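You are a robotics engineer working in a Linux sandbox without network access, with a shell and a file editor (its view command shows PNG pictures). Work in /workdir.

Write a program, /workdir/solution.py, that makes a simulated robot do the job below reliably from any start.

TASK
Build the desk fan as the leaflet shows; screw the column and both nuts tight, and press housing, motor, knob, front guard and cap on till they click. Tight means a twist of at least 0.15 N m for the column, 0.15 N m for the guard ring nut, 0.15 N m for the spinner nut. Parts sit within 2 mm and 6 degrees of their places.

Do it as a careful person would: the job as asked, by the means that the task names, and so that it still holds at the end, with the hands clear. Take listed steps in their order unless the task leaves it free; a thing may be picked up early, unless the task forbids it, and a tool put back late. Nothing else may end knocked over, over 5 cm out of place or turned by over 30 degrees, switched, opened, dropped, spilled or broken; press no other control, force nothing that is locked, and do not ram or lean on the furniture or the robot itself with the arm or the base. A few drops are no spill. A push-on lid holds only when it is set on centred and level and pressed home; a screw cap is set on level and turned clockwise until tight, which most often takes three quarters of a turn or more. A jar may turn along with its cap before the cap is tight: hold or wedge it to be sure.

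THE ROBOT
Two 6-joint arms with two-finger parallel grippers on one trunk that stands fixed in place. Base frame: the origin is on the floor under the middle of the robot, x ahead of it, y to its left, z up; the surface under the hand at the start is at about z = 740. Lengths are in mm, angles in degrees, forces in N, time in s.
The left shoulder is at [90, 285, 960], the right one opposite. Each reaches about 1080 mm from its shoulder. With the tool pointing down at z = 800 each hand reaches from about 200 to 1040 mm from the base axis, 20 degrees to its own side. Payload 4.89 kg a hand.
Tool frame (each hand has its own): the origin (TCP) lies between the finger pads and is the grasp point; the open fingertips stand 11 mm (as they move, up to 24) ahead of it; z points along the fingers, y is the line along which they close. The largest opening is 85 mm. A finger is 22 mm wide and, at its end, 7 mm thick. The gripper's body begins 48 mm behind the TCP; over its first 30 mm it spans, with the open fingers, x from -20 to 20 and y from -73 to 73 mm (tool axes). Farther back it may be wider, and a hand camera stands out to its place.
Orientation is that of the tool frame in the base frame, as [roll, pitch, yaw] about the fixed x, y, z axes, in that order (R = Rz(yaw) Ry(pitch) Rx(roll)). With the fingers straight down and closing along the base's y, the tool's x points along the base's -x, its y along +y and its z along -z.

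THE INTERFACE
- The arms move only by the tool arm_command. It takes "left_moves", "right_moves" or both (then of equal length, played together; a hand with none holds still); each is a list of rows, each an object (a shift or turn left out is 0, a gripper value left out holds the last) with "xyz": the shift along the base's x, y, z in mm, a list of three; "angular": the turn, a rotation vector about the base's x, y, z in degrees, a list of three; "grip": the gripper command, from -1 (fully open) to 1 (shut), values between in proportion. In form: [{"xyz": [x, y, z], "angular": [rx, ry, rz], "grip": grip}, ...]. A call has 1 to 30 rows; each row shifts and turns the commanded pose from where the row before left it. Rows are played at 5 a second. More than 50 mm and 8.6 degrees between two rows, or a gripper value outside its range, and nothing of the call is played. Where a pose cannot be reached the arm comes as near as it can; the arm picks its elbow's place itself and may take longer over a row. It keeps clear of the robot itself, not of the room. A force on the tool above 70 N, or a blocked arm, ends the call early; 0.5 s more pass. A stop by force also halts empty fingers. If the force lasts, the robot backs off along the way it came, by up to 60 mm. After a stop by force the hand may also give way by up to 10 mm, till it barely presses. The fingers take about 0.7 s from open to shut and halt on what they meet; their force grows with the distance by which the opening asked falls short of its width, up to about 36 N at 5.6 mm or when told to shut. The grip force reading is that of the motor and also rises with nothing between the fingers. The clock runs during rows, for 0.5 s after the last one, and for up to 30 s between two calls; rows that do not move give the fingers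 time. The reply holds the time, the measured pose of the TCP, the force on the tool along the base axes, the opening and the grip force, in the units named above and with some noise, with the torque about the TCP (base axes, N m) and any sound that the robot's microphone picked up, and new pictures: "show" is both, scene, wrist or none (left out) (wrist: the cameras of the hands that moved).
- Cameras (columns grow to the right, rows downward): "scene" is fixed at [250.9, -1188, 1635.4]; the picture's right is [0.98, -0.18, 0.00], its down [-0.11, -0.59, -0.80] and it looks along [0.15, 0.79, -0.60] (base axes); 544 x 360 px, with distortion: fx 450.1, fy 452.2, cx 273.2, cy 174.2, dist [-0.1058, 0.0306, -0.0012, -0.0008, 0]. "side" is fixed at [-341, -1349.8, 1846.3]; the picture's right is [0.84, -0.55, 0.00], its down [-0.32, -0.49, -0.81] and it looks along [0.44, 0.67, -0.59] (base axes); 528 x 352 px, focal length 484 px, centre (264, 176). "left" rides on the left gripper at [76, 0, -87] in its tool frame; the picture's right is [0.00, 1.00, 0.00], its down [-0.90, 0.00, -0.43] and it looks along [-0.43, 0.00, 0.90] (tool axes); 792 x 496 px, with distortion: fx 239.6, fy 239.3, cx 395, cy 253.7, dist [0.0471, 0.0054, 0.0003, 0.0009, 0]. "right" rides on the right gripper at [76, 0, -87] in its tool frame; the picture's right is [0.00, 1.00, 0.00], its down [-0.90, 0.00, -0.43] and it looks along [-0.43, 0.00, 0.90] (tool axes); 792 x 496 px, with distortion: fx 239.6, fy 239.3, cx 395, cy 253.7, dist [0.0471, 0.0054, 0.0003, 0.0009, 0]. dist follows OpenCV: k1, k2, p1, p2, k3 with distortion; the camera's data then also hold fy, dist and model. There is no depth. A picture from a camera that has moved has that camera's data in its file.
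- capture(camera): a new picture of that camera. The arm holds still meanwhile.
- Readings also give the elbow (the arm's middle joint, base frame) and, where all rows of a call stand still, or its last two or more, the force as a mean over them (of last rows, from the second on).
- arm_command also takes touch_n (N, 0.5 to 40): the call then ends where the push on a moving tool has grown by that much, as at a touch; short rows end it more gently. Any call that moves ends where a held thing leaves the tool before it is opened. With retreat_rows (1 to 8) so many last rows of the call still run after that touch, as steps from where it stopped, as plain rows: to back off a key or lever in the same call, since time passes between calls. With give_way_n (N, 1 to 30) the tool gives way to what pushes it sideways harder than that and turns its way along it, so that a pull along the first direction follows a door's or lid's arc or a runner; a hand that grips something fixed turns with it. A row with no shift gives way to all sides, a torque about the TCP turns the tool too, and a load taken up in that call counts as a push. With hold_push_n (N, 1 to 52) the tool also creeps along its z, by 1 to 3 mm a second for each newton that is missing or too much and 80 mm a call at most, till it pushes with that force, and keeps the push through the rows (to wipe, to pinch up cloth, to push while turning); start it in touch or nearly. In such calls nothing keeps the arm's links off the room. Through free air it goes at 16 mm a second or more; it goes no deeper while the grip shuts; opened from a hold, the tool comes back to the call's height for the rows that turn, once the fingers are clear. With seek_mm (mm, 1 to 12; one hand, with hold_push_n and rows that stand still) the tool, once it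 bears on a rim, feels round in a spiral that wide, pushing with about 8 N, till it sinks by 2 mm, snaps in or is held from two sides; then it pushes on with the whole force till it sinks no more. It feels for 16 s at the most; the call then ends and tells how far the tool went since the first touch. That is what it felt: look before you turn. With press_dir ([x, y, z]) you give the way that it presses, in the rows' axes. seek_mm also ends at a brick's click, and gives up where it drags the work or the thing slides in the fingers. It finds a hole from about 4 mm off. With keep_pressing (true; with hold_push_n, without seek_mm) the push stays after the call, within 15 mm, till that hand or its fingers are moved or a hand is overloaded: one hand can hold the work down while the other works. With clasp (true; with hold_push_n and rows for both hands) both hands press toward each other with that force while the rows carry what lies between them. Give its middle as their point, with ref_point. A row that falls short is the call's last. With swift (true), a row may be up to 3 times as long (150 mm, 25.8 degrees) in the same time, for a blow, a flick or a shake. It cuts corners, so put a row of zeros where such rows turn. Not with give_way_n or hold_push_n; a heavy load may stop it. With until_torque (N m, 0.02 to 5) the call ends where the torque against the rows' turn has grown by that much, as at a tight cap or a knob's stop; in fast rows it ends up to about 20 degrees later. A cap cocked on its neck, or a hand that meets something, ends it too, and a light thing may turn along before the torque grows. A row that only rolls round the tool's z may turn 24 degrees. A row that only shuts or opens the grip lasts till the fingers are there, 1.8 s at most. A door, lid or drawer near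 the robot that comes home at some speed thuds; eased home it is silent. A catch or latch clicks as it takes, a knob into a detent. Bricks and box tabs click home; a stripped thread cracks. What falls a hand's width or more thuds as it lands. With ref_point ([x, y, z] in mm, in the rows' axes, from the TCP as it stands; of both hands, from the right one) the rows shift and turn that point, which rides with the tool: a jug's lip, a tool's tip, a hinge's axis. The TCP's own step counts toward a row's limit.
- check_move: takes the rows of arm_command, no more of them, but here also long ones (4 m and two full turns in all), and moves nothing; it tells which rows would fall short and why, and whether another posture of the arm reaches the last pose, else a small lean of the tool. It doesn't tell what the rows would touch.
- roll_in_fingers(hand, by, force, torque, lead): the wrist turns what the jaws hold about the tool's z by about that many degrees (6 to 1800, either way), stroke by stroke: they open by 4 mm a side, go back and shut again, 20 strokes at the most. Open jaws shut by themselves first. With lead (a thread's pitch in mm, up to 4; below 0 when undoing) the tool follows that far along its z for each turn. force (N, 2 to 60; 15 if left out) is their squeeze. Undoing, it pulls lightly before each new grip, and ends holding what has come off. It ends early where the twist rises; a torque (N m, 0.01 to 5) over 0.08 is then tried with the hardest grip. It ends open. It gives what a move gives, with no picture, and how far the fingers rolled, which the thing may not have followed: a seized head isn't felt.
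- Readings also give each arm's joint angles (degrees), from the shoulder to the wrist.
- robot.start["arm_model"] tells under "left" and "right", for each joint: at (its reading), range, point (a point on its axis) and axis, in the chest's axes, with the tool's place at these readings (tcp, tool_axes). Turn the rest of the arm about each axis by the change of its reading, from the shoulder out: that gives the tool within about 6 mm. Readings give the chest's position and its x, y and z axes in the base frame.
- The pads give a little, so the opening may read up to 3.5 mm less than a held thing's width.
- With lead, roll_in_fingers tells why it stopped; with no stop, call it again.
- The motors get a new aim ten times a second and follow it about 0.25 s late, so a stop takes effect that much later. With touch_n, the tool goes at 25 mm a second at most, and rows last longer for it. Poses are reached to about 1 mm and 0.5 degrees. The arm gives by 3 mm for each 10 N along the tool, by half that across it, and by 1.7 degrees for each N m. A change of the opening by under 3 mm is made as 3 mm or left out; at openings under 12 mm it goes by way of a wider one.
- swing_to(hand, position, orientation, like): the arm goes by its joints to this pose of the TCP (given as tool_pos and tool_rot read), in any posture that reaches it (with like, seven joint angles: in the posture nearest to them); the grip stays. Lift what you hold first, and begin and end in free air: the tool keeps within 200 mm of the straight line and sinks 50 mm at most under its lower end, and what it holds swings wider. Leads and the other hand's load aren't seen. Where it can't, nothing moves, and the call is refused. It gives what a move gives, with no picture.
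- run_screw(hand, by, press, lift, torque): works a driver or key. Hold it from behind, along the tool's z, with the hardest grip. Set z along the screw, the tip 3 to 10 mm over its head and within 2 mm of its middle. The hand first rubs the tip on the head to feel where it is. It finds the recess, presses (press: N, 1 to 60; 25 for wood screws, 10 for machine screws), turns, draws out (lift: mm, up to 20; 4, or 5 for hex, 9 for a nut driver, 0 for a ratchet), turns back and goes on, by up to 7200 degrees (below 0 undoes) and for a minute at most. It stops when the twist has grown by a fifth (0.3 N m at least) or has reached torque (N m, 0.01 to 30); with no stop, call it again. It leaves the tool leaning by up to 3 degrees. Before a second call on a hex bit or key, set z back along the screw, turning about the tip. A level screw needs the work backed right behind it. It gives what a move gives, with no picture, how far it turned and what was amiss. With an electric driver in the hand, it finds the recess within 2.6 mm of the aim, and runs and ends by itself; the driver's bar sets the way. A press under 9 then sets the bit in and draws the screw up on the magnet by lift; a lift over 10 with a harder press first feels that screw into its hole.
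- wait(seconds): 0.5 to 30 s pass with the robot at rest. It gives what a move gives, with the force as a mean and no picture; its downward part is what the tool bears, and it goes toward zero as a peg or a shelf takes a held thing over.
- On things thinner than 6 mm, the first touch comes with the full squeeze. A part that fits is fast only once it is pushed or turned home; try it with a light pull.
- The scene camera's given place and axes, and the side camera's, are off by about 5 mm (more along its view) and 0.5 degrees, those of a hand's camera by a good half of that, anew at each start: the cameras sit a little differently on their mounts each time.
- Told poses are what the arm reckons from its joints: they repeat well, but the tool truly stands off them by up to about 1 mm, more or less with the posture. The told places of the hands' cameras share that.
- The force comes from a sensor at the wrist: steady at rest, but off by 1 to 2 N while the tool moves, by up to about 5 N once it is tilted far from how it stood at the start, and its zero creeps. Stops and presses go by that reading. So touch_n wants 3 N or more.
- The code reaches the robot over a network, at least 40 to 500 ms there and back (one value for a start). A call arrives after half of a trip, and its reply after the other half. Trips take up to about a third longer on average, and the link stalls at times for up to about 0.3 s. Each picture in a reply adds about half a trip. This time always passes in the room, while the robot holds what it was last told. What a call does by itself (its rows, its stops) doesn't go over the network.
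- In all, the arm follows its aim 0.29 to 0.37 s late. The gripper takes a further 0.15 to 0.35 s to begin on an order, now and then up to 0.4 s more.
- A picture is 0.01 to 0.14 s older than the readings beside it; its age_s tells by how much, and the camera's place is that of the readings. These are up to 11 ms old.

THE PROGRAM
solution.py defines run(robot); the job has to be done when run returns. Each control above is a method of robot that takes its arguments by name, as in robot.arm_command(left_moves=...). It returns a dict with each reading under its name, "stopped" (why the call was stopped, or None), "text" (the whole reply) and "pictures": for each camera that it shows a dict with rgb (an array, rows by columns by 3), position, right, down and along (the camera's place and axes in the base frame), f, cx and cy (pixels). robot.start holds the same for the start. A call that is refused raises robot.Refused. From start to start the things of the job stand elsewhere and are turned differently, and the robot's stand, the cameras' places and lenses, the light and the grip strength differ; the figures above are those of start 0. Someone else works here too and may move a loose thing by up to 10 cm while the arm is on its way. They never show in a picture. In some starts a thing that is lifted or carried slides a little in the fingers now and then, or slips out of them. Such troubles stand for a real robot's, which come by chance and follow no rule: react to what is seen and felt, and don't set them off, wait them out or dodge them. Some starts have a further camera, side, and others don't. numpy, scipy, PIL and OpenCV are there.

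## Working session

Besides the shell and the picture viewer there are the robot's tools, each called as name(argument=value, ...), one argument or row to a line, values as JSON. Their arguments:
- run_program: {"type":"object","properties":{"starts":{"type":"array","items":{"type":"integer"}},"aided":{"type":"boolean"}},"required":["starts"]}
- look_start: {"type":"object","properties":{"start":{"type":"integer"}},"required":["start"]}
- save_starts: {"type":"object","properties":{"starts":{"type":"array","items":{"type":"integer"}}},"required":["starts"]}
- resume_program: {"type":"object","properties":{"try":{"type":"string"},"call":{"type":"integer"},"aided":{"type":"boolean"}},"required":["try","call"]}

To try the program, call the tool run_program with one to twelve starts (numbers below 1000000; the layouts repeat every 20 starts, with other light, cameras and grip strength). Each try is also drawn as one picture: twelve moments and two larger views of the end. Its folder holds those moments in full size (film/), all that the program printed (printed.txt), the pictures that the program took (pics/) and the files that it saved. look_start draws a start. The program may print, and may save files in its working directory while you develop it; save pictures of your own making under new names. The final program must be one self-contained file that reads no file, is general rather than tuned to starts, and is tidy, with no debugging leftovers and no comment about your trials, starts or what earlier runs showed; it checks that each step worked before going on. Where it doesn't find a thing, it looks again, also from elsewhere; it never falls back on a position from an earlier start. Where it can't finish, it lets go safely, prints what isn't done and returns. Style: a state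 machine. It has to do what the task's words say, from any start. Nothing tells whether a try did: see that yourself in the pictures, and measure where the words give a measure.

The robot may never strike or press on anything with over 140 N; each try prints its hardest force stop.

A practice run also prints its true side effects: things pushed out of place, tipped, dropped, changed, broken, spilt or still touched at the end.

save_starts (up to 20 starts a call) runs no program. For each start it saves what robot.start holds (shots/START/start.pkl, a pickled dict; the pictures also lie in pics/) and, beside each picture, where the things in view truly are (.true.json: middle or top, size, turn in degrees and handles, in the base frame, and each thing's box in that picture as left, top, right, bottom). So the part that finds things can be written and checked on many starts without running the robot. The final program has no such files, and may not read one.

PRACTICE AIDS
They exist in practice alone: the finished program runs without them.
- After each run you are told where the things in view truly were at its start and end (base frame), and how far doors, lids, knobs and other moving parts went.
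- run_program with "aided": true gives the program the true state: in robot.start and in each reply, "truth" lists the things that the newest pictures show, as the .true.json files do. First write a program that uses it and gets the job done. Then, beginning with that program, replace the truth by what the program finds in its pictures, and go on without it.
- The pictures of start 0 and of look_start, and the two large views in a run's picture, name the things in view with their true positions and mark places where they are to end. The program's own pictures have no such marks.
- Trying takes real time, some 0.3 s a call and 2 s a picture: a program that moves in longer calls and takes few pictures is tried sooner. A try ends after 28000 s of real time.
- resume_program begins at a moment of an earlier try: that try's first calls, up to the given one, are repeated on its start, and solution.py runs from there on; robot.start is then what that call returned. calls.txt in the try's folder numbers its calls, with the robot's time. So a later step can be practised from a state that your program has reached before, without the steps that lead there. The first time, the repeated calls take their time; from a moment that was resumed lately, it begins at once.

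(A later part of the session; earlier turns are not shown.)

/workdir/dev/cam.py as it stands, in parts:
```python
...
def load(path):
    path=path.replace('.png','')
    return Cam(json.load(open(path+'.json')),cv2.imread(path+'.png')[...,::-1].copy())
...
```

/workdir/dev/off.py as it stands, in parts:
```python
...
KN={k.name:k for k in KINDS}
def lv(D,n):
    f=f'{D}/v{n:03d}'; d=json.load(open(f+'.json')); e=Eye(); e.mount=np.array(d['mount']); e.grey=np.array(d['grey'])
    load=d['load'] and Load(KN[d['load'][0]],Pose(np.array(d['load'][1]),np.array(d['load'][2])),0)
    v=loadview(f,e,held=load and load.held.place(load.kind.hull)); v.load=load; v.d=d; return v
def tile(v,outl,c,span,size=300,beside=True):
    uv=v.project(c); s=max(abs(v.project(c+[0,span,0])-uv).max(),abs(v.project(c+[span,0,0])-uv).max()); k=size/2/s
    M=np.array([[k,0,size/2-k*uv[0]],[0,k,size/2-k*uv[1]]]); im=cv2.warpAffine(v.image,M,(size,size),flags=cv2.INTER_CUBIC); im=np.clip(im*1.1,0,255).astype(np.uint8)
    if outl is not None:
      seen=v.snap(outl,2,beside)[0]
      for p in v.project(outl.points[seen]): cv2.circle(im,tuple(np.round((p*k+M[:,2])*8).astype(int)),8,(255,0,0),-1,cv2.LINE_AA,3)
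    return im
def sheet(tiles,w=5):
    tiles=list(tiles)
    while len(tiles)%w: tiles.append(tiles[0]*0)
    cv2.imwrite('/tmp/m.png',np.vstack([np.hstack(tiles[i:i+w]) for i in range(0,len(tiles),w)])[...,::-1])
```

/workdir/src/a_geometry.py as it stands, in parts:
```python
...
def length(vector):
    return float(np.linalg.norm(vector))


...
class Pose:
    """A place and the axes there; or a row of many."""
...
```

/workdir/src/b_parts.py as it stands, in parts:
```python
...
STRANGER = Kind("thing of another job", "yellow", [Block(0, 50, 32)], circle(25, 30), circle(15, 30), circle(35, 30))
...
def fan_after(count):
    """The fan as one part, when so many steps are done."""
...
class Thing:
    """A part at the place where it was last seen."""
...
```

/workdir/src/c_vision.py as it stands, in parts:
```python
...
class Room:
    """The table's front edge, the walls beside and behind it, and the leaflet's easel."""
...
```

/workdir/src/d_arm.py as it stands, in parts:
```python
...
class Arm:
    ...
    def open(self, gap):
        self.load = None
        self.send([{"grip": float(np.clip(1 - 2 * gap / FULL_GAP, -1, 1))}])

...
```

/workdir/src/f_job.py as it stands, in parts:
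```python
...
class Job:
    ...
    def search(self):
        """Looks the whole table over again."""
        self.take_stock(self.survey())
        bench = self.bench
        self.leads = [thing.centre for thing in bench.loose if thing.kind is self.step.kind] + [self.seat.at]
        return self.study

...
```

run_program(
  starts=[6,7,8,12,9,14],
  aided=true,
)

```text
start 6: the program ran to its end; ended at 745 s after 337 calls; force stops 0; side effects: none; picture: runs/024_start6/film.png
truly, at the start (base frame, mm): desk fan base middle [718.0, -30.0, 769.0], turned -86.0 degrees; ballast weight middle [573.0, -5.0, 751.0], turned 53.0 degrees; ballast weight middle [643.0, 144.0, 751.0], turned 36.0 degrees; battery pack middle [666.0, 69.0, 751.0], turned -4.0 degrees; speed switch middle [636.0, 301.0, 759.0], turned -144.0 degrees; base cover middle [813.0, 152.0, 755.0], turned -71.0 degrees; rear guard middle [818.0, 344.0, 760.0], turned -86.0 degrees; propeller middle [816.0, -213.0, 752.0], turned 98.0 degrees; column middle [626.0, 235.0, 773.0], turned -50.0 degrees; speed knob middle [866.0, -12.0, 747.0], turned -53.0 degrees; motor housing middle [598.0, -82.0, 770.0], turned -108.0 degrees; desk fan motor middle [576.0, -218.0, 754.0], turned -69.0 degrees; guard ring nut middle [650.0, -258.0, 746.0], turned -115.0 degrees; spinner nut middle [653.0, -362.0, 749.0], turned -68.0 degrees; front guard middle [834.0, -391.0, 767.0], turned -95.0 degrees; hub cap middle [836.0, -101.0, 747.0], turned -68.0 degrees
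truly, at the end (base frame, mm): desk fan base middle [718.0, -30.0, 769.0], turned -86.0 degrees; ballast weight middle [584.0, 8.0, 748.0], turned -36.0 degrees; ballast weight middle [643.0, 144.0, 751.0], turned 37.0 degrees; battery pack middle [637.0, 108.0, 751.0], turned -145.0 degrees; speed switch middle [603.0, 292.0, 750.0], turned -105.0 degrees; base cover middle [813.0, 152.0, 755.0], turned -71.0 degrees; rear guard middle [818.0, 344.0, 760.0], turned -86.0 degrees; propeller middle [698.0, 47.0, 763.0], turned 142.0 degrees; column middle [667.0, 196.0, 754.0], turned -131.0 degrees; speed knob middle [736.0, -42.0, 761.0], turned 61.0 degrees; motor housing middle [589.0, -243.0, 763.0], turned -173.0 degrees; desk fan motor middle [545.0, -230.0, 754.0], turned -159.0 degrees; guard ring nut middle [652.0, -267.0, 746.0], turned -178.0 degrees; spinner nut middle [691.0, -268.0, 749.0], turned -71.0 degrees; front guard middle [697.0, -480.0, 767.0], turned -56.0 degrees; hub cap middle [725.0, -185.0, 746.0], turned -108.0 degrees

start 7: the program ran to its end; ended at 843 s after 368 calls; force stops 0; side effects: none; picture: runs/024_start7/film.png
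truly, at the start (base frame, mm): desk fan base middle [607.0, 19.0, 769.0], turned -130.0 degrees; ballast weight middle [609.0, 305.0, 751.0], turned 65.0 degrees; ballast weight middle [599.0, 411.0, 751.0], turned 179.0 degrees; battery pack middle [824.0, 428.0, 751.0], turned 111.0 degrees; speed switch middle [675.0, 137.0, 759.0], turned 148.0 degrees; base cover middle [821.0, 109.0, 755.0], turned -90.0 degrees; rear guard middle [814.0, 311.0, 760.0], turned -90.0 degrees; propeller middle [789.0, -189.0, 752.0], turned -178.0 degrees; column middle [678.0, 398.0, 754.0], turned 177.0 degrees; speed knob middle [872.0, 10.0, 747.0], turned 2.0 degrees; motor housing middle [635.0, -117.0, 770.0], turned -102.0 degrees; desk fan motor middle [621.0, -249.0, 778.0], turned -115.0 degrees; guard ring nut middle [683.0, -263.0, 746.0], turned -90.0 degrees; spinner nut middle [642.0, -377.0, 749.0], turned 138.0 degrees; front guard middle [879.0, -358.0, 767.0], turned -71.0 degrees; hub cap middle [759.0, -82.0, 747.0], turned 38.0 degrees
truly, at the end (base frame, mm): desk fan base middle [607.0, 21.0, 769.0], turned -130.0 degrees; ballast weight middle [627.0, 294.0, 748.0], turned -155.0 degrees; ballast weight middle [642.0, -98.0, 751.0], turned 19.0 degrees; battery pack middle [786.0, 236.0, 750.0], turned -39.0 degrees; speed switch middle [669.0, 163.0, 750.0], turned 24.0 degrees; base cover middle [607.0, 21.0, 769.0], turned -96.0 degrees; rear guard middle [842.0, 443.0, 760.0], turned -132.0 degrees; propeller middle [790.0, -189.0, 752.0], turned -178.0 degrees; column middle [678.0, 398.0, 754.0], turned 177.0 degrees; speed knob middle [706.0, 85.0, 751.0], turned -16.0 degrees; motor housing middle [639.0, 141.0, 763.0], turned -131.0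 degrees; desk fan motor middle [609.0, -223.0, 754.0], turned -148.0 degrees; guard ring nut middle [724.0, -223.0, 752.0], turned -113.0 degrees; spinner nut middle [631.0, -375.0, 749.0], turned 96.0 degrees; front guard middle [879.0, -358.0, 767.0], turned -71.0 degrees; hub cap middle [749.0, -92.0, 746.0], turned -179.0 degrees

start 8: the program ran to its end; ended at 893 s after 345 calls; force stops 0; side effects: df pack on the floor; picture: runs/024_start8/film.png
truly, at the start (base frame, mm): desk fan base middle [745.0, 35.0, 769.0], turned -90.0 degrees; ballast weight middle [628.0, 190.0, 751.0], turned -100.0 degrees; ballast weight middle [640.0, 138.0, 751.0], turned -94.0 degrees; battery pack middle [651.0, 338.0, 751.0], turned 93.0 degrees; speed switch middle [567.0, 149.0, 759.0], turned -32.0 degrees; base cover middle [810.0, 196.0, 755.0], turned -97.0 degrees; rear guard middle [789.0, 388.0, 760.0], turned 177.0 degrees; propeller middle [832.0, -143.0, 752.0], turned 117.0 degrees; column middle [652.0, 399.0, 773.0], turned -91.0 degrees; speed knob middle [845.0, 64.0, 747.0], turned -97.0 degrees; motor housing middle [621.0, 26.0, 770.0], turned 116.0 degrees; desk fan motor middle [688.0, -166.0, 778.0], turned -90.0 degrees; guard ring nut middle [661.0, -261.0, 746.0], turned -66.0 degrees; spinner nut middle [600.0, -350.0, 749.0], turned -61.0 degrees; front guard middle [802.0, -322.0, 767.0], turned -78.0 degrees; hub cap middle [870.0, -7.0, 747.0], turned -142.0 degrees
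truly, at the end (base frame, mm): desk fan base middle [745.0, 35.0, 769.0], turned -90.0 degrees; ballast weight middle [698.0, 178.0, 768.0], turned -159.0 degrees; ballast weight middle [634.0, 133.0, 748.0], turned -162.0 degrees; battery pack middle [326.0, 192.0, 10.0], turned -83.0 degrees; speed switch middle [629.0, 259.0, 750.0], turned 115.0 degrees; base cover middle [810.0, 196.0, 755.0], turned -97.0 degrees; rear guard middle [740.0, 423.0, 760.0], turned -129.0 degrees; propeller middle [756.0, -11.0, 777.0], turned 69.0 degrees; column middle [633.0, 393.0, 773.0], turned -111.0 degrees; speed knob middle [664.0, -49.0, 747.0], turned 90.0 degrees; motor housing middle [611.0, 69.0, 763.0], turned -178.0 degrees; desk fan motor middle [680.0, -84.0, 754.0], turned 4.0 degrees; guard ring nut middle [705.0, -243.0, 746.0], turned -42.0 degrees; spinner nut middle [600.0, -279.0, 749.0], turned 128.0 degrees; front guard middle [802.0, -323.0, 767.0], turned -78.0 degrees; hub cap middle [639.0, -155.0, 746.0], turned 89.0 degrees

start 12: the program ran to its end; ended at 710 s after 327 calls; force stops 0; side effects: none; picture: runs/024_start12/film.png
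truly, at the start (base frame, mm): desk fan base middle [598.0, 48.0, 769.0], turned -3.0 degrees; ballast weight middle [570.0, 209.0, 751.0], turned 95.0 degrees; ballast weight middle [517.0, 308.0, 751.0], turned -73.0 degrees; battery pack middle [621.0, 343.0, 751.0], turned -75.0 degrees; speed switch middle [494.0, 79.0, 759.0], turned 150.0 degrees; base cover middle [762.0, 143.0, 755.0], turned -168.0 degrees; rear guard middle [758.0, 357.0, 760.0], turned -103.0 degrees; propeller middle [702.0, -192.0, 752.0], turned 138.0 degrees; column middle [513.0, 376.0, 773.0], turned -111.0 degrees; speed knob middle [693.0, -1.0, 747.0], turned -102.0 degrees; motor housing middle [538.0, -150.0, 770.0], turned 95.0 degrees; desk fan motor middle [534.0, -255.0, 778.0], turned -109.0 degrees; guard ring nut middle [540.0, -337.0, 746.0], turned -74.0 degrees; spinner nut middle [459.0, -270.0, 749.0], turned -99.0 degrees; front guard middle [761.0, -381.0, 767.0], turned -107.0 degrees; hub cap middle [786.0, -62.0, 747.0], turned 60.0 degrees
truly, at the end (base frame, mm): desk fan base middle [598.0, 48.0, 769.0], turned -3.0 degrees; ballast weight middle [600.0, 201.0, 768.0], turned 44.0 degrees; ballast weight middle [585.0, 369.0, 751.0], turned -17.0 degrees; battery pack middle [682.0, 265.0, 751.0], turned -134.0 degrees; speed switch middle [449.0, 13.0, 759.0], turned 150.0 degrees; base cover middle [550.0, 29.0, 776.0], turned -157.0 degrees; rear guard middle [758.0, 357.0, 760.0], turned -103.0 degrees; propeller middle [709.0, -188.0, 752.0], turned 98.0 degrees; column middle [514.0, 376.0, 773.0], turned -110.0 degrees; speed knob middle [662.0, -12.0, 747.0], turned 79.0 degrees; motor housing middle [752.0, -89.0, 763.0], turned 36.0 degrees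; desk fan motor middle [635.0, -187.0, 754.0], turned 115.0 degrees; guard ring nut middle [544.0, -334.0, 746.0], turned -156.0 degrees; spinner nut middle [217.0, -31.0, 55.0], turned -161.0 degrees; front guard middle [717.0, -425.0, 767.0], turned -133.0 degrees; hub cap middle [590.0, -59.0, 746.0], turned -134.0 degrees

start 9: the program crashed; ended at 77 s after 42 calls; force stops 0; side effects: none; picture: runs/024_start9/film.png
truly, at the start (base frame, mm): desk fan base middle [580.0, 12.0, 769.0], turned 155.0 degrees; ballast weight middle [722.0, -59.0, 751.0], turned 14.0 degrees; ballast weight middle [753.0, 2.0, 751.0], turned -90.0 degrees; battery pack middle [640.0, 176.0, 751.0], turned -145.0 degrees; speed switch middle [690.0, 336.0, 759.0], turned 14.0 degrees; base cover middle [828.0, 127.0, 755.0], turned 66.0 degrees; rear guard middle [895.0, 345.0, 760.0], turned -73.0 degrees; propeller middle [850.0, -177.0, 752.0], turned 10.0 degrees; column middle [755.0, 371.0, 754.0], turned -110.0 degrees; speed knob middle [895.0, -16.0, 747.0], turned -155.0 degrees; motor housing middle [628.0, -131.0, 770.0], turned -93.0 degrees; desk fan motor middle [654.0, -228.0, 754.0], turned -151.0 degrees; guard ring nut middle [625.0, -310.0, 746.0], turned -83.0 degrees; spinner nut middle [578.0, -248.0, 749.0], turned -44.0 degrees; front guard middle [861.0, -372.0, 767.0], turned -66.0 degrees; hub cap middle [881.0, -73.0, 747.0], turned 96.0 degrees
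truly, at the end (base frame, mm): desk fan base middle [638.0, 82.0, 769.0], turned 157.0 degrees; ballast weight middle [722.0, -59.0, 751.0], turned 14.0 degrees; ballast weight middle [753.0, 2.0, 751.0], turned -90.0 degrees; battery pack middle [640.0, 176.0, 751.0], turned -145.0 degrees; speed switch middle [690.0, 336.0, 759.0], turned 14.0 degrees; base cover middle [828.0, 127.0, 755.0], turned 66.0 degrees; rear guard middle [895.0, 345.0, 760.0], turned -73.0 degrees; propeller middle [850.0, -177.0, 752.0], turned 10.0 degrees; column middle [755.0, 371.0, 754.0], turned -110.0 degrees; speed knob middle [895.0, -16.0, 747.0], turned -155.0 degrees; motor housing middle [628.0, -131.0, 770.0], turned -93.0 degrees; desk fan motor middle [654.0, -228.0, 754.0], turned -151.0 degrees; guard ring nut middle [625.0, -310.0, 746.0], turned -83.0 degrees; spinner nut middle [578.0, -248.0, 749.0], turned -44.0 degrees; front guard middle [861.0, -372.0, 767.0], turned -66.0 degrees; hub cap middle [881.0, -73.0, 747.0], turned 96.0 degrees
Traceback (most recent call last):
  File "solution.py", line 1911, in run
    job=_make(robot); job.set_up(); B=job.bench; rng=np.random.default_rng(int(B.fan.middle[0]*7))
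                      ~~~~~~~~~~^^
  File "solution.py", line 1895, in g
    try: return f(self)
                ~^^^^^^
  File "solution.py", line 1572, in set_up
    self.calibrate(arm)
    ~~~~~~~~~~~~~~^^^^^
  File "solution.py", line 1869, in calibrate
    def calibrate(self,arm): _cal(self,arm); _log('    mount',arm.side,_r(arm.eye.mount,2))
                             ~~~~^^^^^^^^^^
  File "solution.py", line 1589, in calibrate
    raise Setback("the fan's base is not where it was")
<run_path>.Setback: the fan's base is not where it was

start 14: the program ran to its end; ended at 810 s after 354 calls; force stops 0; side effects: df pack on the floor; picture: runs/024_start14/film.png
truly, at the start (base frame, mm): desk fan base middle [615.0, -38.0, 769.0], turned -90.0 degrees; ballast weight middle [541.0, 136.0, 751.0], turned 119.0 degrees; ballast weight middle [472.0, 358.0, 751.0], turned 160.0 degrees; battery pack middle [484.0, 74.0, 751.0], turned 31.0 degrees; speed switch middle [629.0, 253.0, 759.0], turned -134.0 degrees; base cover middle [667.0, 135.0, 755.0], turned 156.0 degrees; rear guard middle [750.0, 331.0, 760.0], turned -86.0 degrees; propeller middle [672.0, -186.0, 752.0], turned -14.0 degrees; column middle [603.0, 309.0, 754.0], turned -175.0 degrees; speed knob middle [804.0, 61.0, 747.0], turned -39.0 degrees; motor housing middle [479.0, -79.0, 770.0], turned -76.0 degrees; desk fan motor middle [468.0, -158.0, 778.0], turned -121.0 degrees; guard ring nut middle [515.0, -233.0, 746.0], turned -86.0 degrees; spinner nut middle [546.0, -411.0, 749.0], turned -125.0 degrees; front guard middle [746.0, -359.0, 767.0], turned -82.0 degrees; hub cap middle [719.0, 8.0, 747.0], turned -81.0 degrees
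truly, at the end (base frame, mm): desk fan base middle [615.0, -38.0, 769.0], turned -90.0 degrees; ballast weight middle [517.0, 172.0, 748.0], turned -7.0 degrees; ballast weight middle [539.0, 383.0, 748.0], turned 175.0 degrees; battery pack middle [334.0, 15.0, 17.0], turned -131.0 degrees; speed switch middle [587.0, -52.0, 762.0], turned 9.0 degrees; base cover middle [667.0, 135.0, 755.0], turned 156.0 degrees; rear guard middle [805.0, 404.0, 760.0], turned -10.0 degrees; propeller middle [685.0, 19.0, 761.0], turned 5.0 degrees; column middle [603.0, 309.0, 754.0], turned -175.0 degrees; speed knob middle [727.0, 254.0, 751.0], turned -67.0 degrees; motor housing middle [475.0, -100.0, 770.0], turned -92.0 degrees; desk fan motor middle [542.0, -56.0, 754.0], turned 1.0 degrees; guard ring nut middle [477.0, -230.0, 764.0], turned 137.0 degrees; spinner nut middle [563.0, -413.0, 749.0], turned -20.0 degrees; front guard middle [746.0, -359.0, 767.0], turned -82.0 degrees; hub cap middle [536.0, 97.0, 746.0], turned -46.0 degrees
```

```bash
cd /workdir && for s in 8 14 12; do echo == $s; grep -B4 -A2 -E "EXP (SETBACK )?(battery|spinner)" runs/024_start$s/log.txt | grep -v locate | cut -c1-210; done; grep -h "EXP SETBACK\|  EXP " runs/024*/log.txt | cut -c1-120; ls runs/024*/case* | wc -l
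```

```text
== 8
      c215 l 1x {} p[726.3, 336.4, 819.2] r[-179.8, 0.0, 179.8] F[-0.3, 0.0, 0.3] T[0.0, -0.07, -0.01] g36.3
      c218 l 6x {'touch_n': 5} p[651.7, 327.0, 781.1] r[-179.8, 45.3, -86.9] F[-2.7, 0.2, 0.8] T[-0.16, -0.29, -0.26] g36.3
      c219 l 1x {} p[651.7, 326.8, 781.2] r[-179.8, 45.3, -86.9] F[-2.6, 0.5, 1.1] T[-0.2, -0.29, -0.26] g20.1
      c221 l 1x {} p[607.9, 340.4, 875.8] r[-179.6, -36.7, -141.5] F[1.8, 0.8, -1.9] T[-0.17, 0.26, -0.02] g85.2 heard: thud, thud, thud
EXP battery pack dropped at [608.0, 340.0, 876.0] [326.0, 192.0, 10.0] tilt 90 seen True
      c226 r 1x {} p[429.7, -369.6, 1199.9] r[179.8, 0.1, 179.8] F[-0.7, -0.9, 0.4] T[0.14, -0.09, -0.02] g85.2
--
      c252 r 1x {} p[675.8, -352.0, 812.4] r[179.9, 0.1, -180.0] F[-0.2, -0.7, 1.5] T[0.11, -0.02, 0.0] g42.0
      c255 r 7x {'touch_n': 5} p[599.8, -363.2, 764.3] r[-179.8, -51.8, 89.6] F[-0.5, -1.2, 1.1] T[-0.05, -0.01, -0.08] g42.0
      c256 r 1x {} p[599.8, -363.2, 764.3] r[-179.8, -51.8, 89.6] F[-0.4, -1.0, 1.2] T[-0.09, 0.0, -0.07] g25.5
      c258 r 1x {} p[606.7, -359.9, 809.2] r[180.0, 36.8, 68.0] F[0.5, -1.0, -0.8] T[0.06, 0.08, -0.1] g85.2
EXP spinner nut dropped at [607.0, -360.0, 809.0] [600.0, -279.0, 749.0] tilt 180 seen True
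      c262 r 1x {} p[614.1, -341.2, 917.0] r[179.8, 0.1, 68.0] F[0.6, -0.9, -0.1] T[0.13, 0.1, -0.01] g85.2
EXP case 83 5 {'name': 'spinner nut', 'centre': [600.0, -279.0, 749.0], 'size': [26.0, 26.0, 18.0], 'yaw': 128.0, 'tilt': 180, 'foot_top_z': [740.0, 758.0], 'seen': 83}
== 14
      c89 r 1x {} p[620.8, -409.3, 811.8] r[-179.9, 0.0, 179.8] F[-0.3, 0.1, 0.1] T[0.01, -0.06, 0.03] g42.3
      c91 r 7x {'touch_n': 5} p[537.6, -423.6, 764.6] r[179.9, -52.0, 60.2] F[0.6, -0.2, 1.9] T[-0.21, 0.15, 0.07] g42.3
      c92 r 1x {} p[537.6, -423.7, 764.7] r[179.9, -52.0, 60.2] F[0.6, 0.0, 1.9] T[-0.17, 0.13, 0.06] g26.0
      c94 r 1x {} p[542.1, -419.9, 828.1] r[179.7, 27.2, 42.3] F[-0.8, 0.5, -1.3] T[-0.1, -0.05, 0.09] g85.2
EXP spinner nut dropped at [542.0, -420.0, 828.0] [563.0, -413.0, 749.0] tilt 180 seen True
      c98 r 1x {} p[556.4, -406.9, 915.9] r[-180.0, 0.3, 42.6] F[-0.4, -0.1, -0.2] T[0.03, -0.06, 0.01] g85.2
EXP case 38 5 {'name': 'spinner nut', 'centre': [563.0, -413.0, 749.0], 'size': [26.0, 26.0, 18.0], 'yaw': -20.0, 'tilt': 180, 'foot_top_z': [740.0, 758.0], 'seen': 38}
--
      c256 l 1x {} p[558.8, 72.7, 819.1] r[-179.9, -0.1, -179.7] F[-0.4, 0.2, 1.1] T[-0.02, -0.07, -0.01] g36.4
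      c259 l 9x {'touch_n': 5} p[474.8, 69.0, 764.7] r[179.5, -52.0, 31.5] F[-2.3, -2.7, 1.2] T[0.21, -0.11, 0.08] g36.4
      c260 l 1x {} p[474.8, 69.0, 764.6] r[179.5, -52.0, 31.5] F[-2.2, -2.9, 1.2] T[0.22, -0.1, 0.1] g20.1
      c262 l 1x {} p[482.0, 20.0, 821.0] r[179.8, 39.9, 38.8] F[-0.2, 1.7, 1.5] T[-0.14, -0.11, 0.16] g84.8 heard: thud
EXP battery pack dropped at [482.0, 20.0, 821.0] [334.0, 15.0, 17.0] tilt 90 seen True
      c267 r 1x {} p[429.5, -370.5, 1199.2] r[-179.9, 0.0, -180.0] F[-0.4, -0.5, 0.0] T[0.05, -0.07, 0.03] g85.2
== 12
      c223 r 1x {} p[534.7, -270.9, 812.5] r[-179.6, -0.3, 179.8] F[-0.2, -0.5, 0.5] T[0.07, -0.03, 0.01] g42.5
      c226 r 7x {'touch_n': 5} p[467.2, -279.9, 764.3] r[-179.6, -52.0, 134.9] F[-1.5, -1.4, 2.1] T[-0.06, -0.32, -0.29] g42.5
      c227 r 1x {} p[467.2, -280.0, 764.3] r[-179.6, -52.0, 134.9] F[-1.2, -1.2, 2.0] T[-0.07, -0.28, -0.25] g25.5
      c229 r 1x {} p[503.2, -240.4, 818.9] r[-179.8, 28.1, 125.6] F[0.3, 0.5, -0.8] T[-0.11, 0.03, 0.01] g85.3 heard: thud
EXP spinner nut dropped at [503.0, -240.0, 819.0] [217.0, -31.0, 55.0] tilt 180 seen True
      c234 l 1x {} p[430.9, 370.4, 1199.7] r[179.9, 0.0, 179.6] F[0.5, 0.1, -0.6] T[-0.02, 0.09, -0.01] g85.3
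--
      c237 l 1x {} p[696.0, 342.6, 818.9] r[179.7, 0.0, -179.9] F[-0.5, -0.1, 0.4] T[0.02, -0.05, 0.01] g50.3
      c239 l 5x {'touch_n': 5} p[637.3, 347.7, 772.5] r[-179.6, -45.3, -165.2] F[-1.3, 1.6, -0.4] T[-0.12, -0.07, 0.13] g50.3
      c240 l 1x {} p[637.3, 347.8, 772.7] r[-179.7, -45.3, -165.2] F[-1.7, 1.4, 0.2] T[-0.09, -0.13, 0.13] g34.0
      c242 l 1x {} p[622.8, 319.2, 858.4] r[179.8, 42.8, 138.1] F[-0.5, -0.4, 1.2] T[0.11, 0.06, 0.04] g84.7
EXP battery pack dropped at [623.0, 319.0, 858.0] [682.0, 265.0, 751.0] tilt 0 seen True
      c246 l 1x {} p[607.2, 332.4, 915.9] r[-179.8, 0.2, 138.4] F[0.2, 0.3, -0.3] T[-0.04, 0.04, -0.01] g84.7
EXP case 78 5 {'name': 'battery pack', 'centre': [682.0, 265.0, 751.0], 'size': [34.0, 20.0, 22.0], 'yaw': -134.0, 'tilt': 0, 'foot_top_z': [740.0, 762.0], 'seen': 78}
EXP SETBACK speed switch the speed switch is not where it was
EXP SETBACK column the fingers did not close on the column
  EXP the motor housing slipped out of the fingers
EXP SETBACK column the fingers did not close on the column
  EXP the ballast weight slipped out of the fingers
58
```

```bash
cd /workdir/dev && cat >> off.py <<'E'
def cases(pre='024',kind=''):
    import re
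    for f in sum([sorted(glob.glob(f'/workdir/runs/{p}*/case_*.pkl')) for p in pre.split(',')],[]):
        c=pickle.load(open(f,'rb'))
        if re.search(kind,c['kind']) and c['truth']:
            c['D']=f.rsplit('/',1)[0]; c['id']=f.split('/')[-2].replace('_start','s')+':'+f[-7:-4]; c['t']=min(c['truth'],key=lambda t:length(np.subtract(t['centre'][:2],c['spot'][:2]))); yield c
def case_world(c):
    K=dict(KN); K.update({k.name:k for k in (STRANGER,fan_after(c['done'] if not c['id'].startswith('024') else 0))}); un=lambda p:Thing(K[p[0]],Pose(p[1],p[2])); r=c['room']
    room=Room(r[0],r[1],Pose(r[2],r[3]),220.,[un(p) for p in r[4]]); return [lv(c['D'],n) for n in c['views']],room,[un(c['fan'])]+[un(p) for p in c['loose']]+room.strangers
E
cat > cs.py <<'E'
from off import *
T=[]
for c in list(cases(sys.argv[1],sys.argv[2]))[:int(os.environ.get('N',8)) if (os:=__import__('os')) else 0]:
    V=[lv(c['D'],n) for n in c['views']]; t=c['t']; print(c['id'],c['kind'],t['tilt'],t['yaw'],t['size'],t['foot_top_z'])
    T+=[tile(v,None,np.array(t['centre']),float(sys.argv[3]),130) for v in (V+V)[:5]]
sheet(T,10)
E
N=14 python3 cs.py 024 'weight|battery' 36
```

```text
024s12:031 ballast weight 90 44.0 [16.0, 56.0, 22.0] [740.0, 796.0]
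024s12:078 battery pack 0 -134.0 [34.0, 20.0, 22.0] [740.0, 762.0]
024s12:085 ballast weight 0 -17.0 [16.0, 56.0, 22.0] [740.0, 762.0]
024s14:031 ballast weight 90 175.0 [16.0, 56.0, 22.0] [740.0, 756.0]
024s14:052 ballast weight 90 -7.0 [16.0, 56.0, 22.0] [740.0, 756.0]
024s6:043 battery pack 180 -145.0 [34.0, 20.0, 22.0] [740.0, 762.0]
024s6:057 ballast weight 90 -36.0 [16.0, 56.0, 22.0] [740.0, 756.0]
024s7:071 battery pack 90 -39.0 [34.0, 20.0, 22.0] [740.0, 760.0]
024s7:078 ballast weight 0 19.0 [16.0, 56.0, 22.0] [740.0, 762.0]
024s7:085 ballast weight 90 -155.0 [16.0, 56.0, 22.0] [740.0, 756.0]
024s8:038 ballast weight 90 43.0 [16.0, 56.0, 22.0] [740.0, 756.0]
024s8:090 ballast weight 90 -159.0 [16.0, 56.0, 22.0] [740.0, 796.0]
```

View /tmp/m.png

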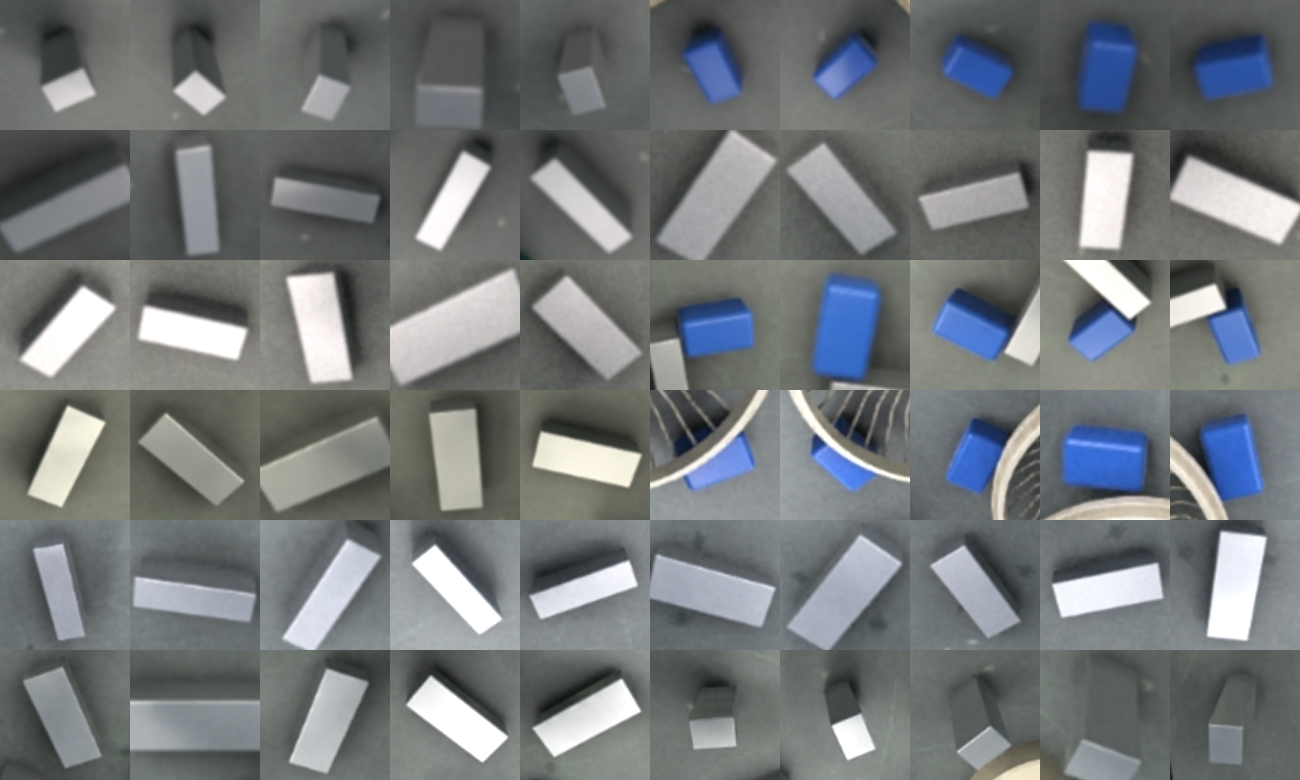

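```bash
cd /workdir/dev && sed -i 's/s=max(abs(v.project(c+\[0,span,0\])-uv).max(),abs(v.project(c+\[span,0,0\])-uv).max())/s=span*240\/length(v.camera().at-c)/' off.py && N=20 python3 cs.py 024 'knob|spinner|cap|ring' 30 | cut -c1-48
```

```text
024s12:047 speed knob 180 79.0 [22.0, 22.0, 15.0
024s12:061 guard ring nut 180 -156.0 [49.0, 49.0
024s12:068 hub cap 180 -134.0 [44.0, 44.0, 13.0]
024s14:038 spinner nut 180 -20.0 [26.0, 26.0, 18
024s14:059 guard ring nut 90 137.0 [49.0, 49.0, 
024s14:073 speed knob 90 -67.0 [22.0, 22.0, 15.0
024s14:080 hub cap 180 -46.0 [44.0, 44.0, 13.0] 
024s6:031 hub cap 180 -108.0 [44.0, 44.0, 13.0] 
024s6:050 speed knob 68 61.0 [22.0, 22.0, 15.0] 
024s6:064 guard ring nut 180 179.0 [49.0, 49.0, 
024s6:086 spinner nut 180 -71.0 [26.0, 26.0, 18.
024s7:045 guard ring nut 14 -113.0 [49.0, 49.0, 
024s7:052 spinner nut 180 96.0 [26.0, 26.0, 18.0
024s7:064 hub cap 180 -179.0 [44.0, 44.0, 13.0] 
024s7:099 speed knob 90 -16.0 [22.0, 22.0, 15.0]
024s8:046 speed knob 0 90.0 [22.0, 22.0, 15.0] [
024s8:053 guard ring nut 0 -42.0 [49.0, 49.0, 13
024s8:076 hub cap 180 89.0 [44.0, 44.0, 13.0] [7
024s8:083 spinner nut 180 128.0 [26.0, 26.0, 18.
```

View /tmp/m.png

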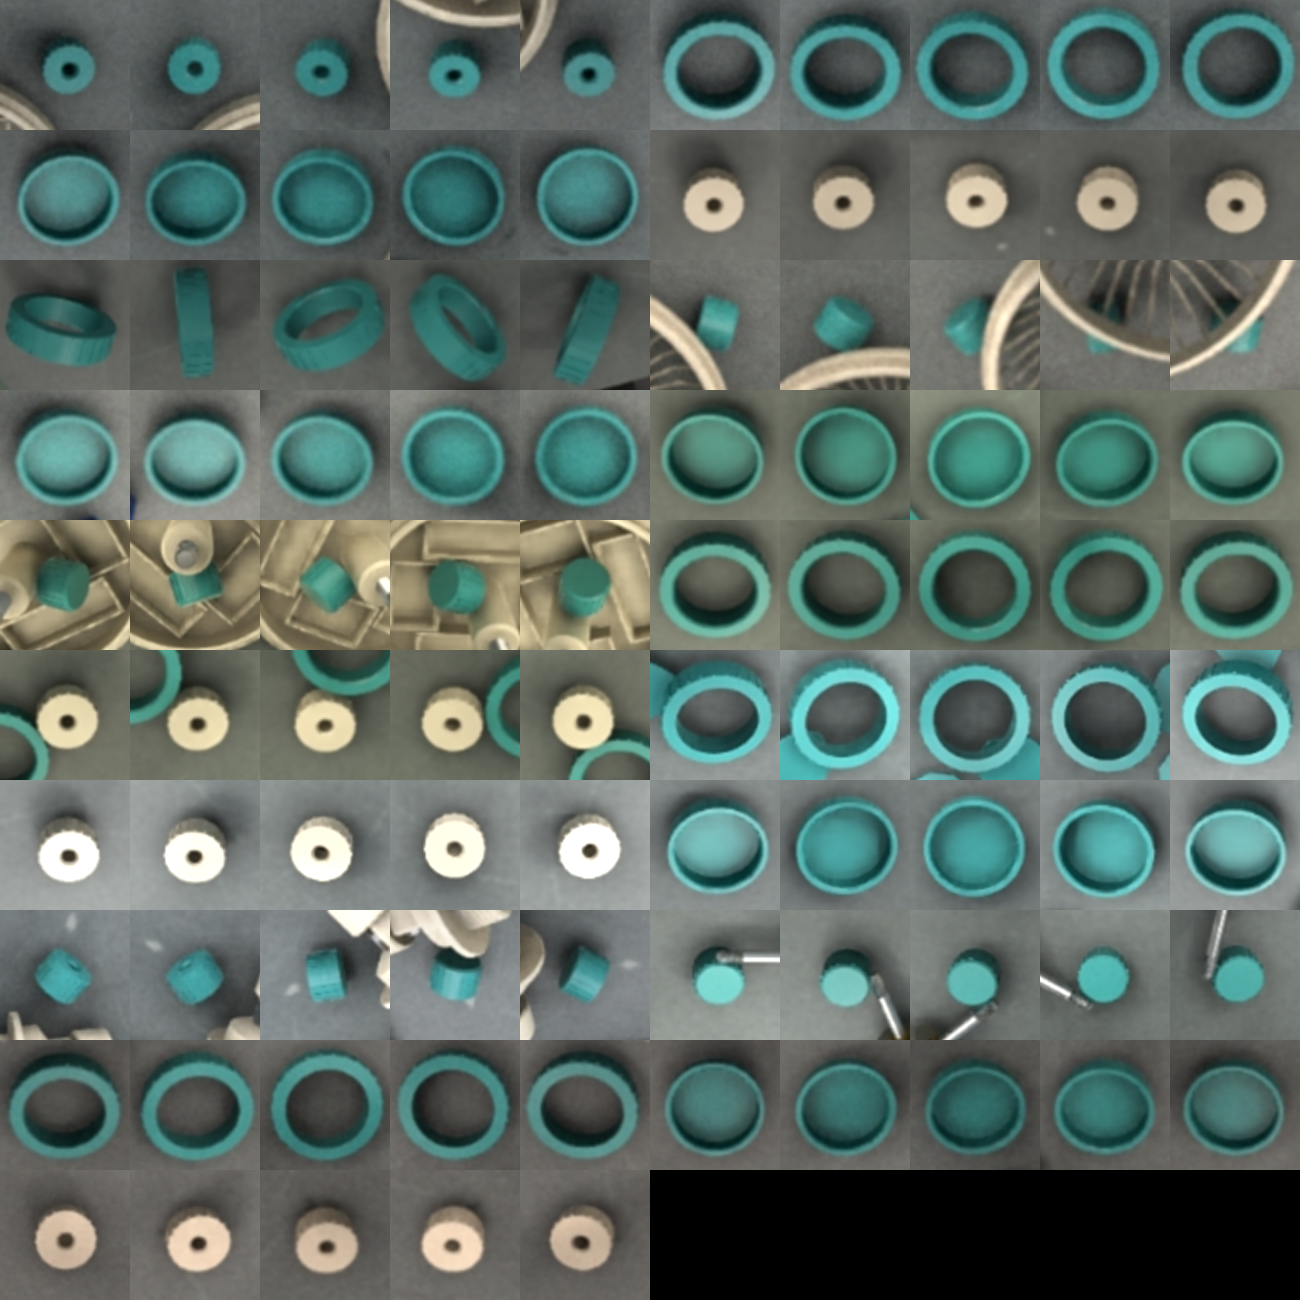

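```bash
cd /workdir/dev && N=30 python3 cs.py 024 'switch|column|motor' 48 | cut -c1-44 | paste - -
```

```text
024s12:040 motor housing 74 24.0 [56.0, 56.0	024s12:054 motor 90 115.0 [28.0, 28.0, 76.0]
024s14:045 speed switch 90 13.0 [20.0, 20.0,	024s14:066 motor 90 1.0 [28.0, 28.0, 76.0] [
024s14:089 motor housing 0 -92.0 [56.0, 56.0	024s14:094 column 90 -175.0 [28.0, 28.0, 66.
024s6:036 motor 90 -69.0 [28.0, 28.0, 76.0] 	024s6:072 column 90 -131.0 [28.0, 28.0, 66.0
024s6:079 motor housing 75 -173.0 [56.0, 56.	024s6:093 speed switch 90 -105.0 [20.0, 20.0
024s7:031 motor housing 103 -173.0 [56.0, 56	024s7:038 speed switch 90 -33.0 [20.0, 20.0,
024s7:057 column 90 177.0 [28.0, 28.0, 66.0]	024s7:092 motor 90 -148.0 [28.0, 28.0, 76.0]
024s8:031 motor 90 5.0 [28.0, 28.0, 76.0] [7	024s8:060 speed switch 90 115.0 [20.0, 20.0,
024s8:067 motor housing 73 -178.0 [56.0, 56.	
```

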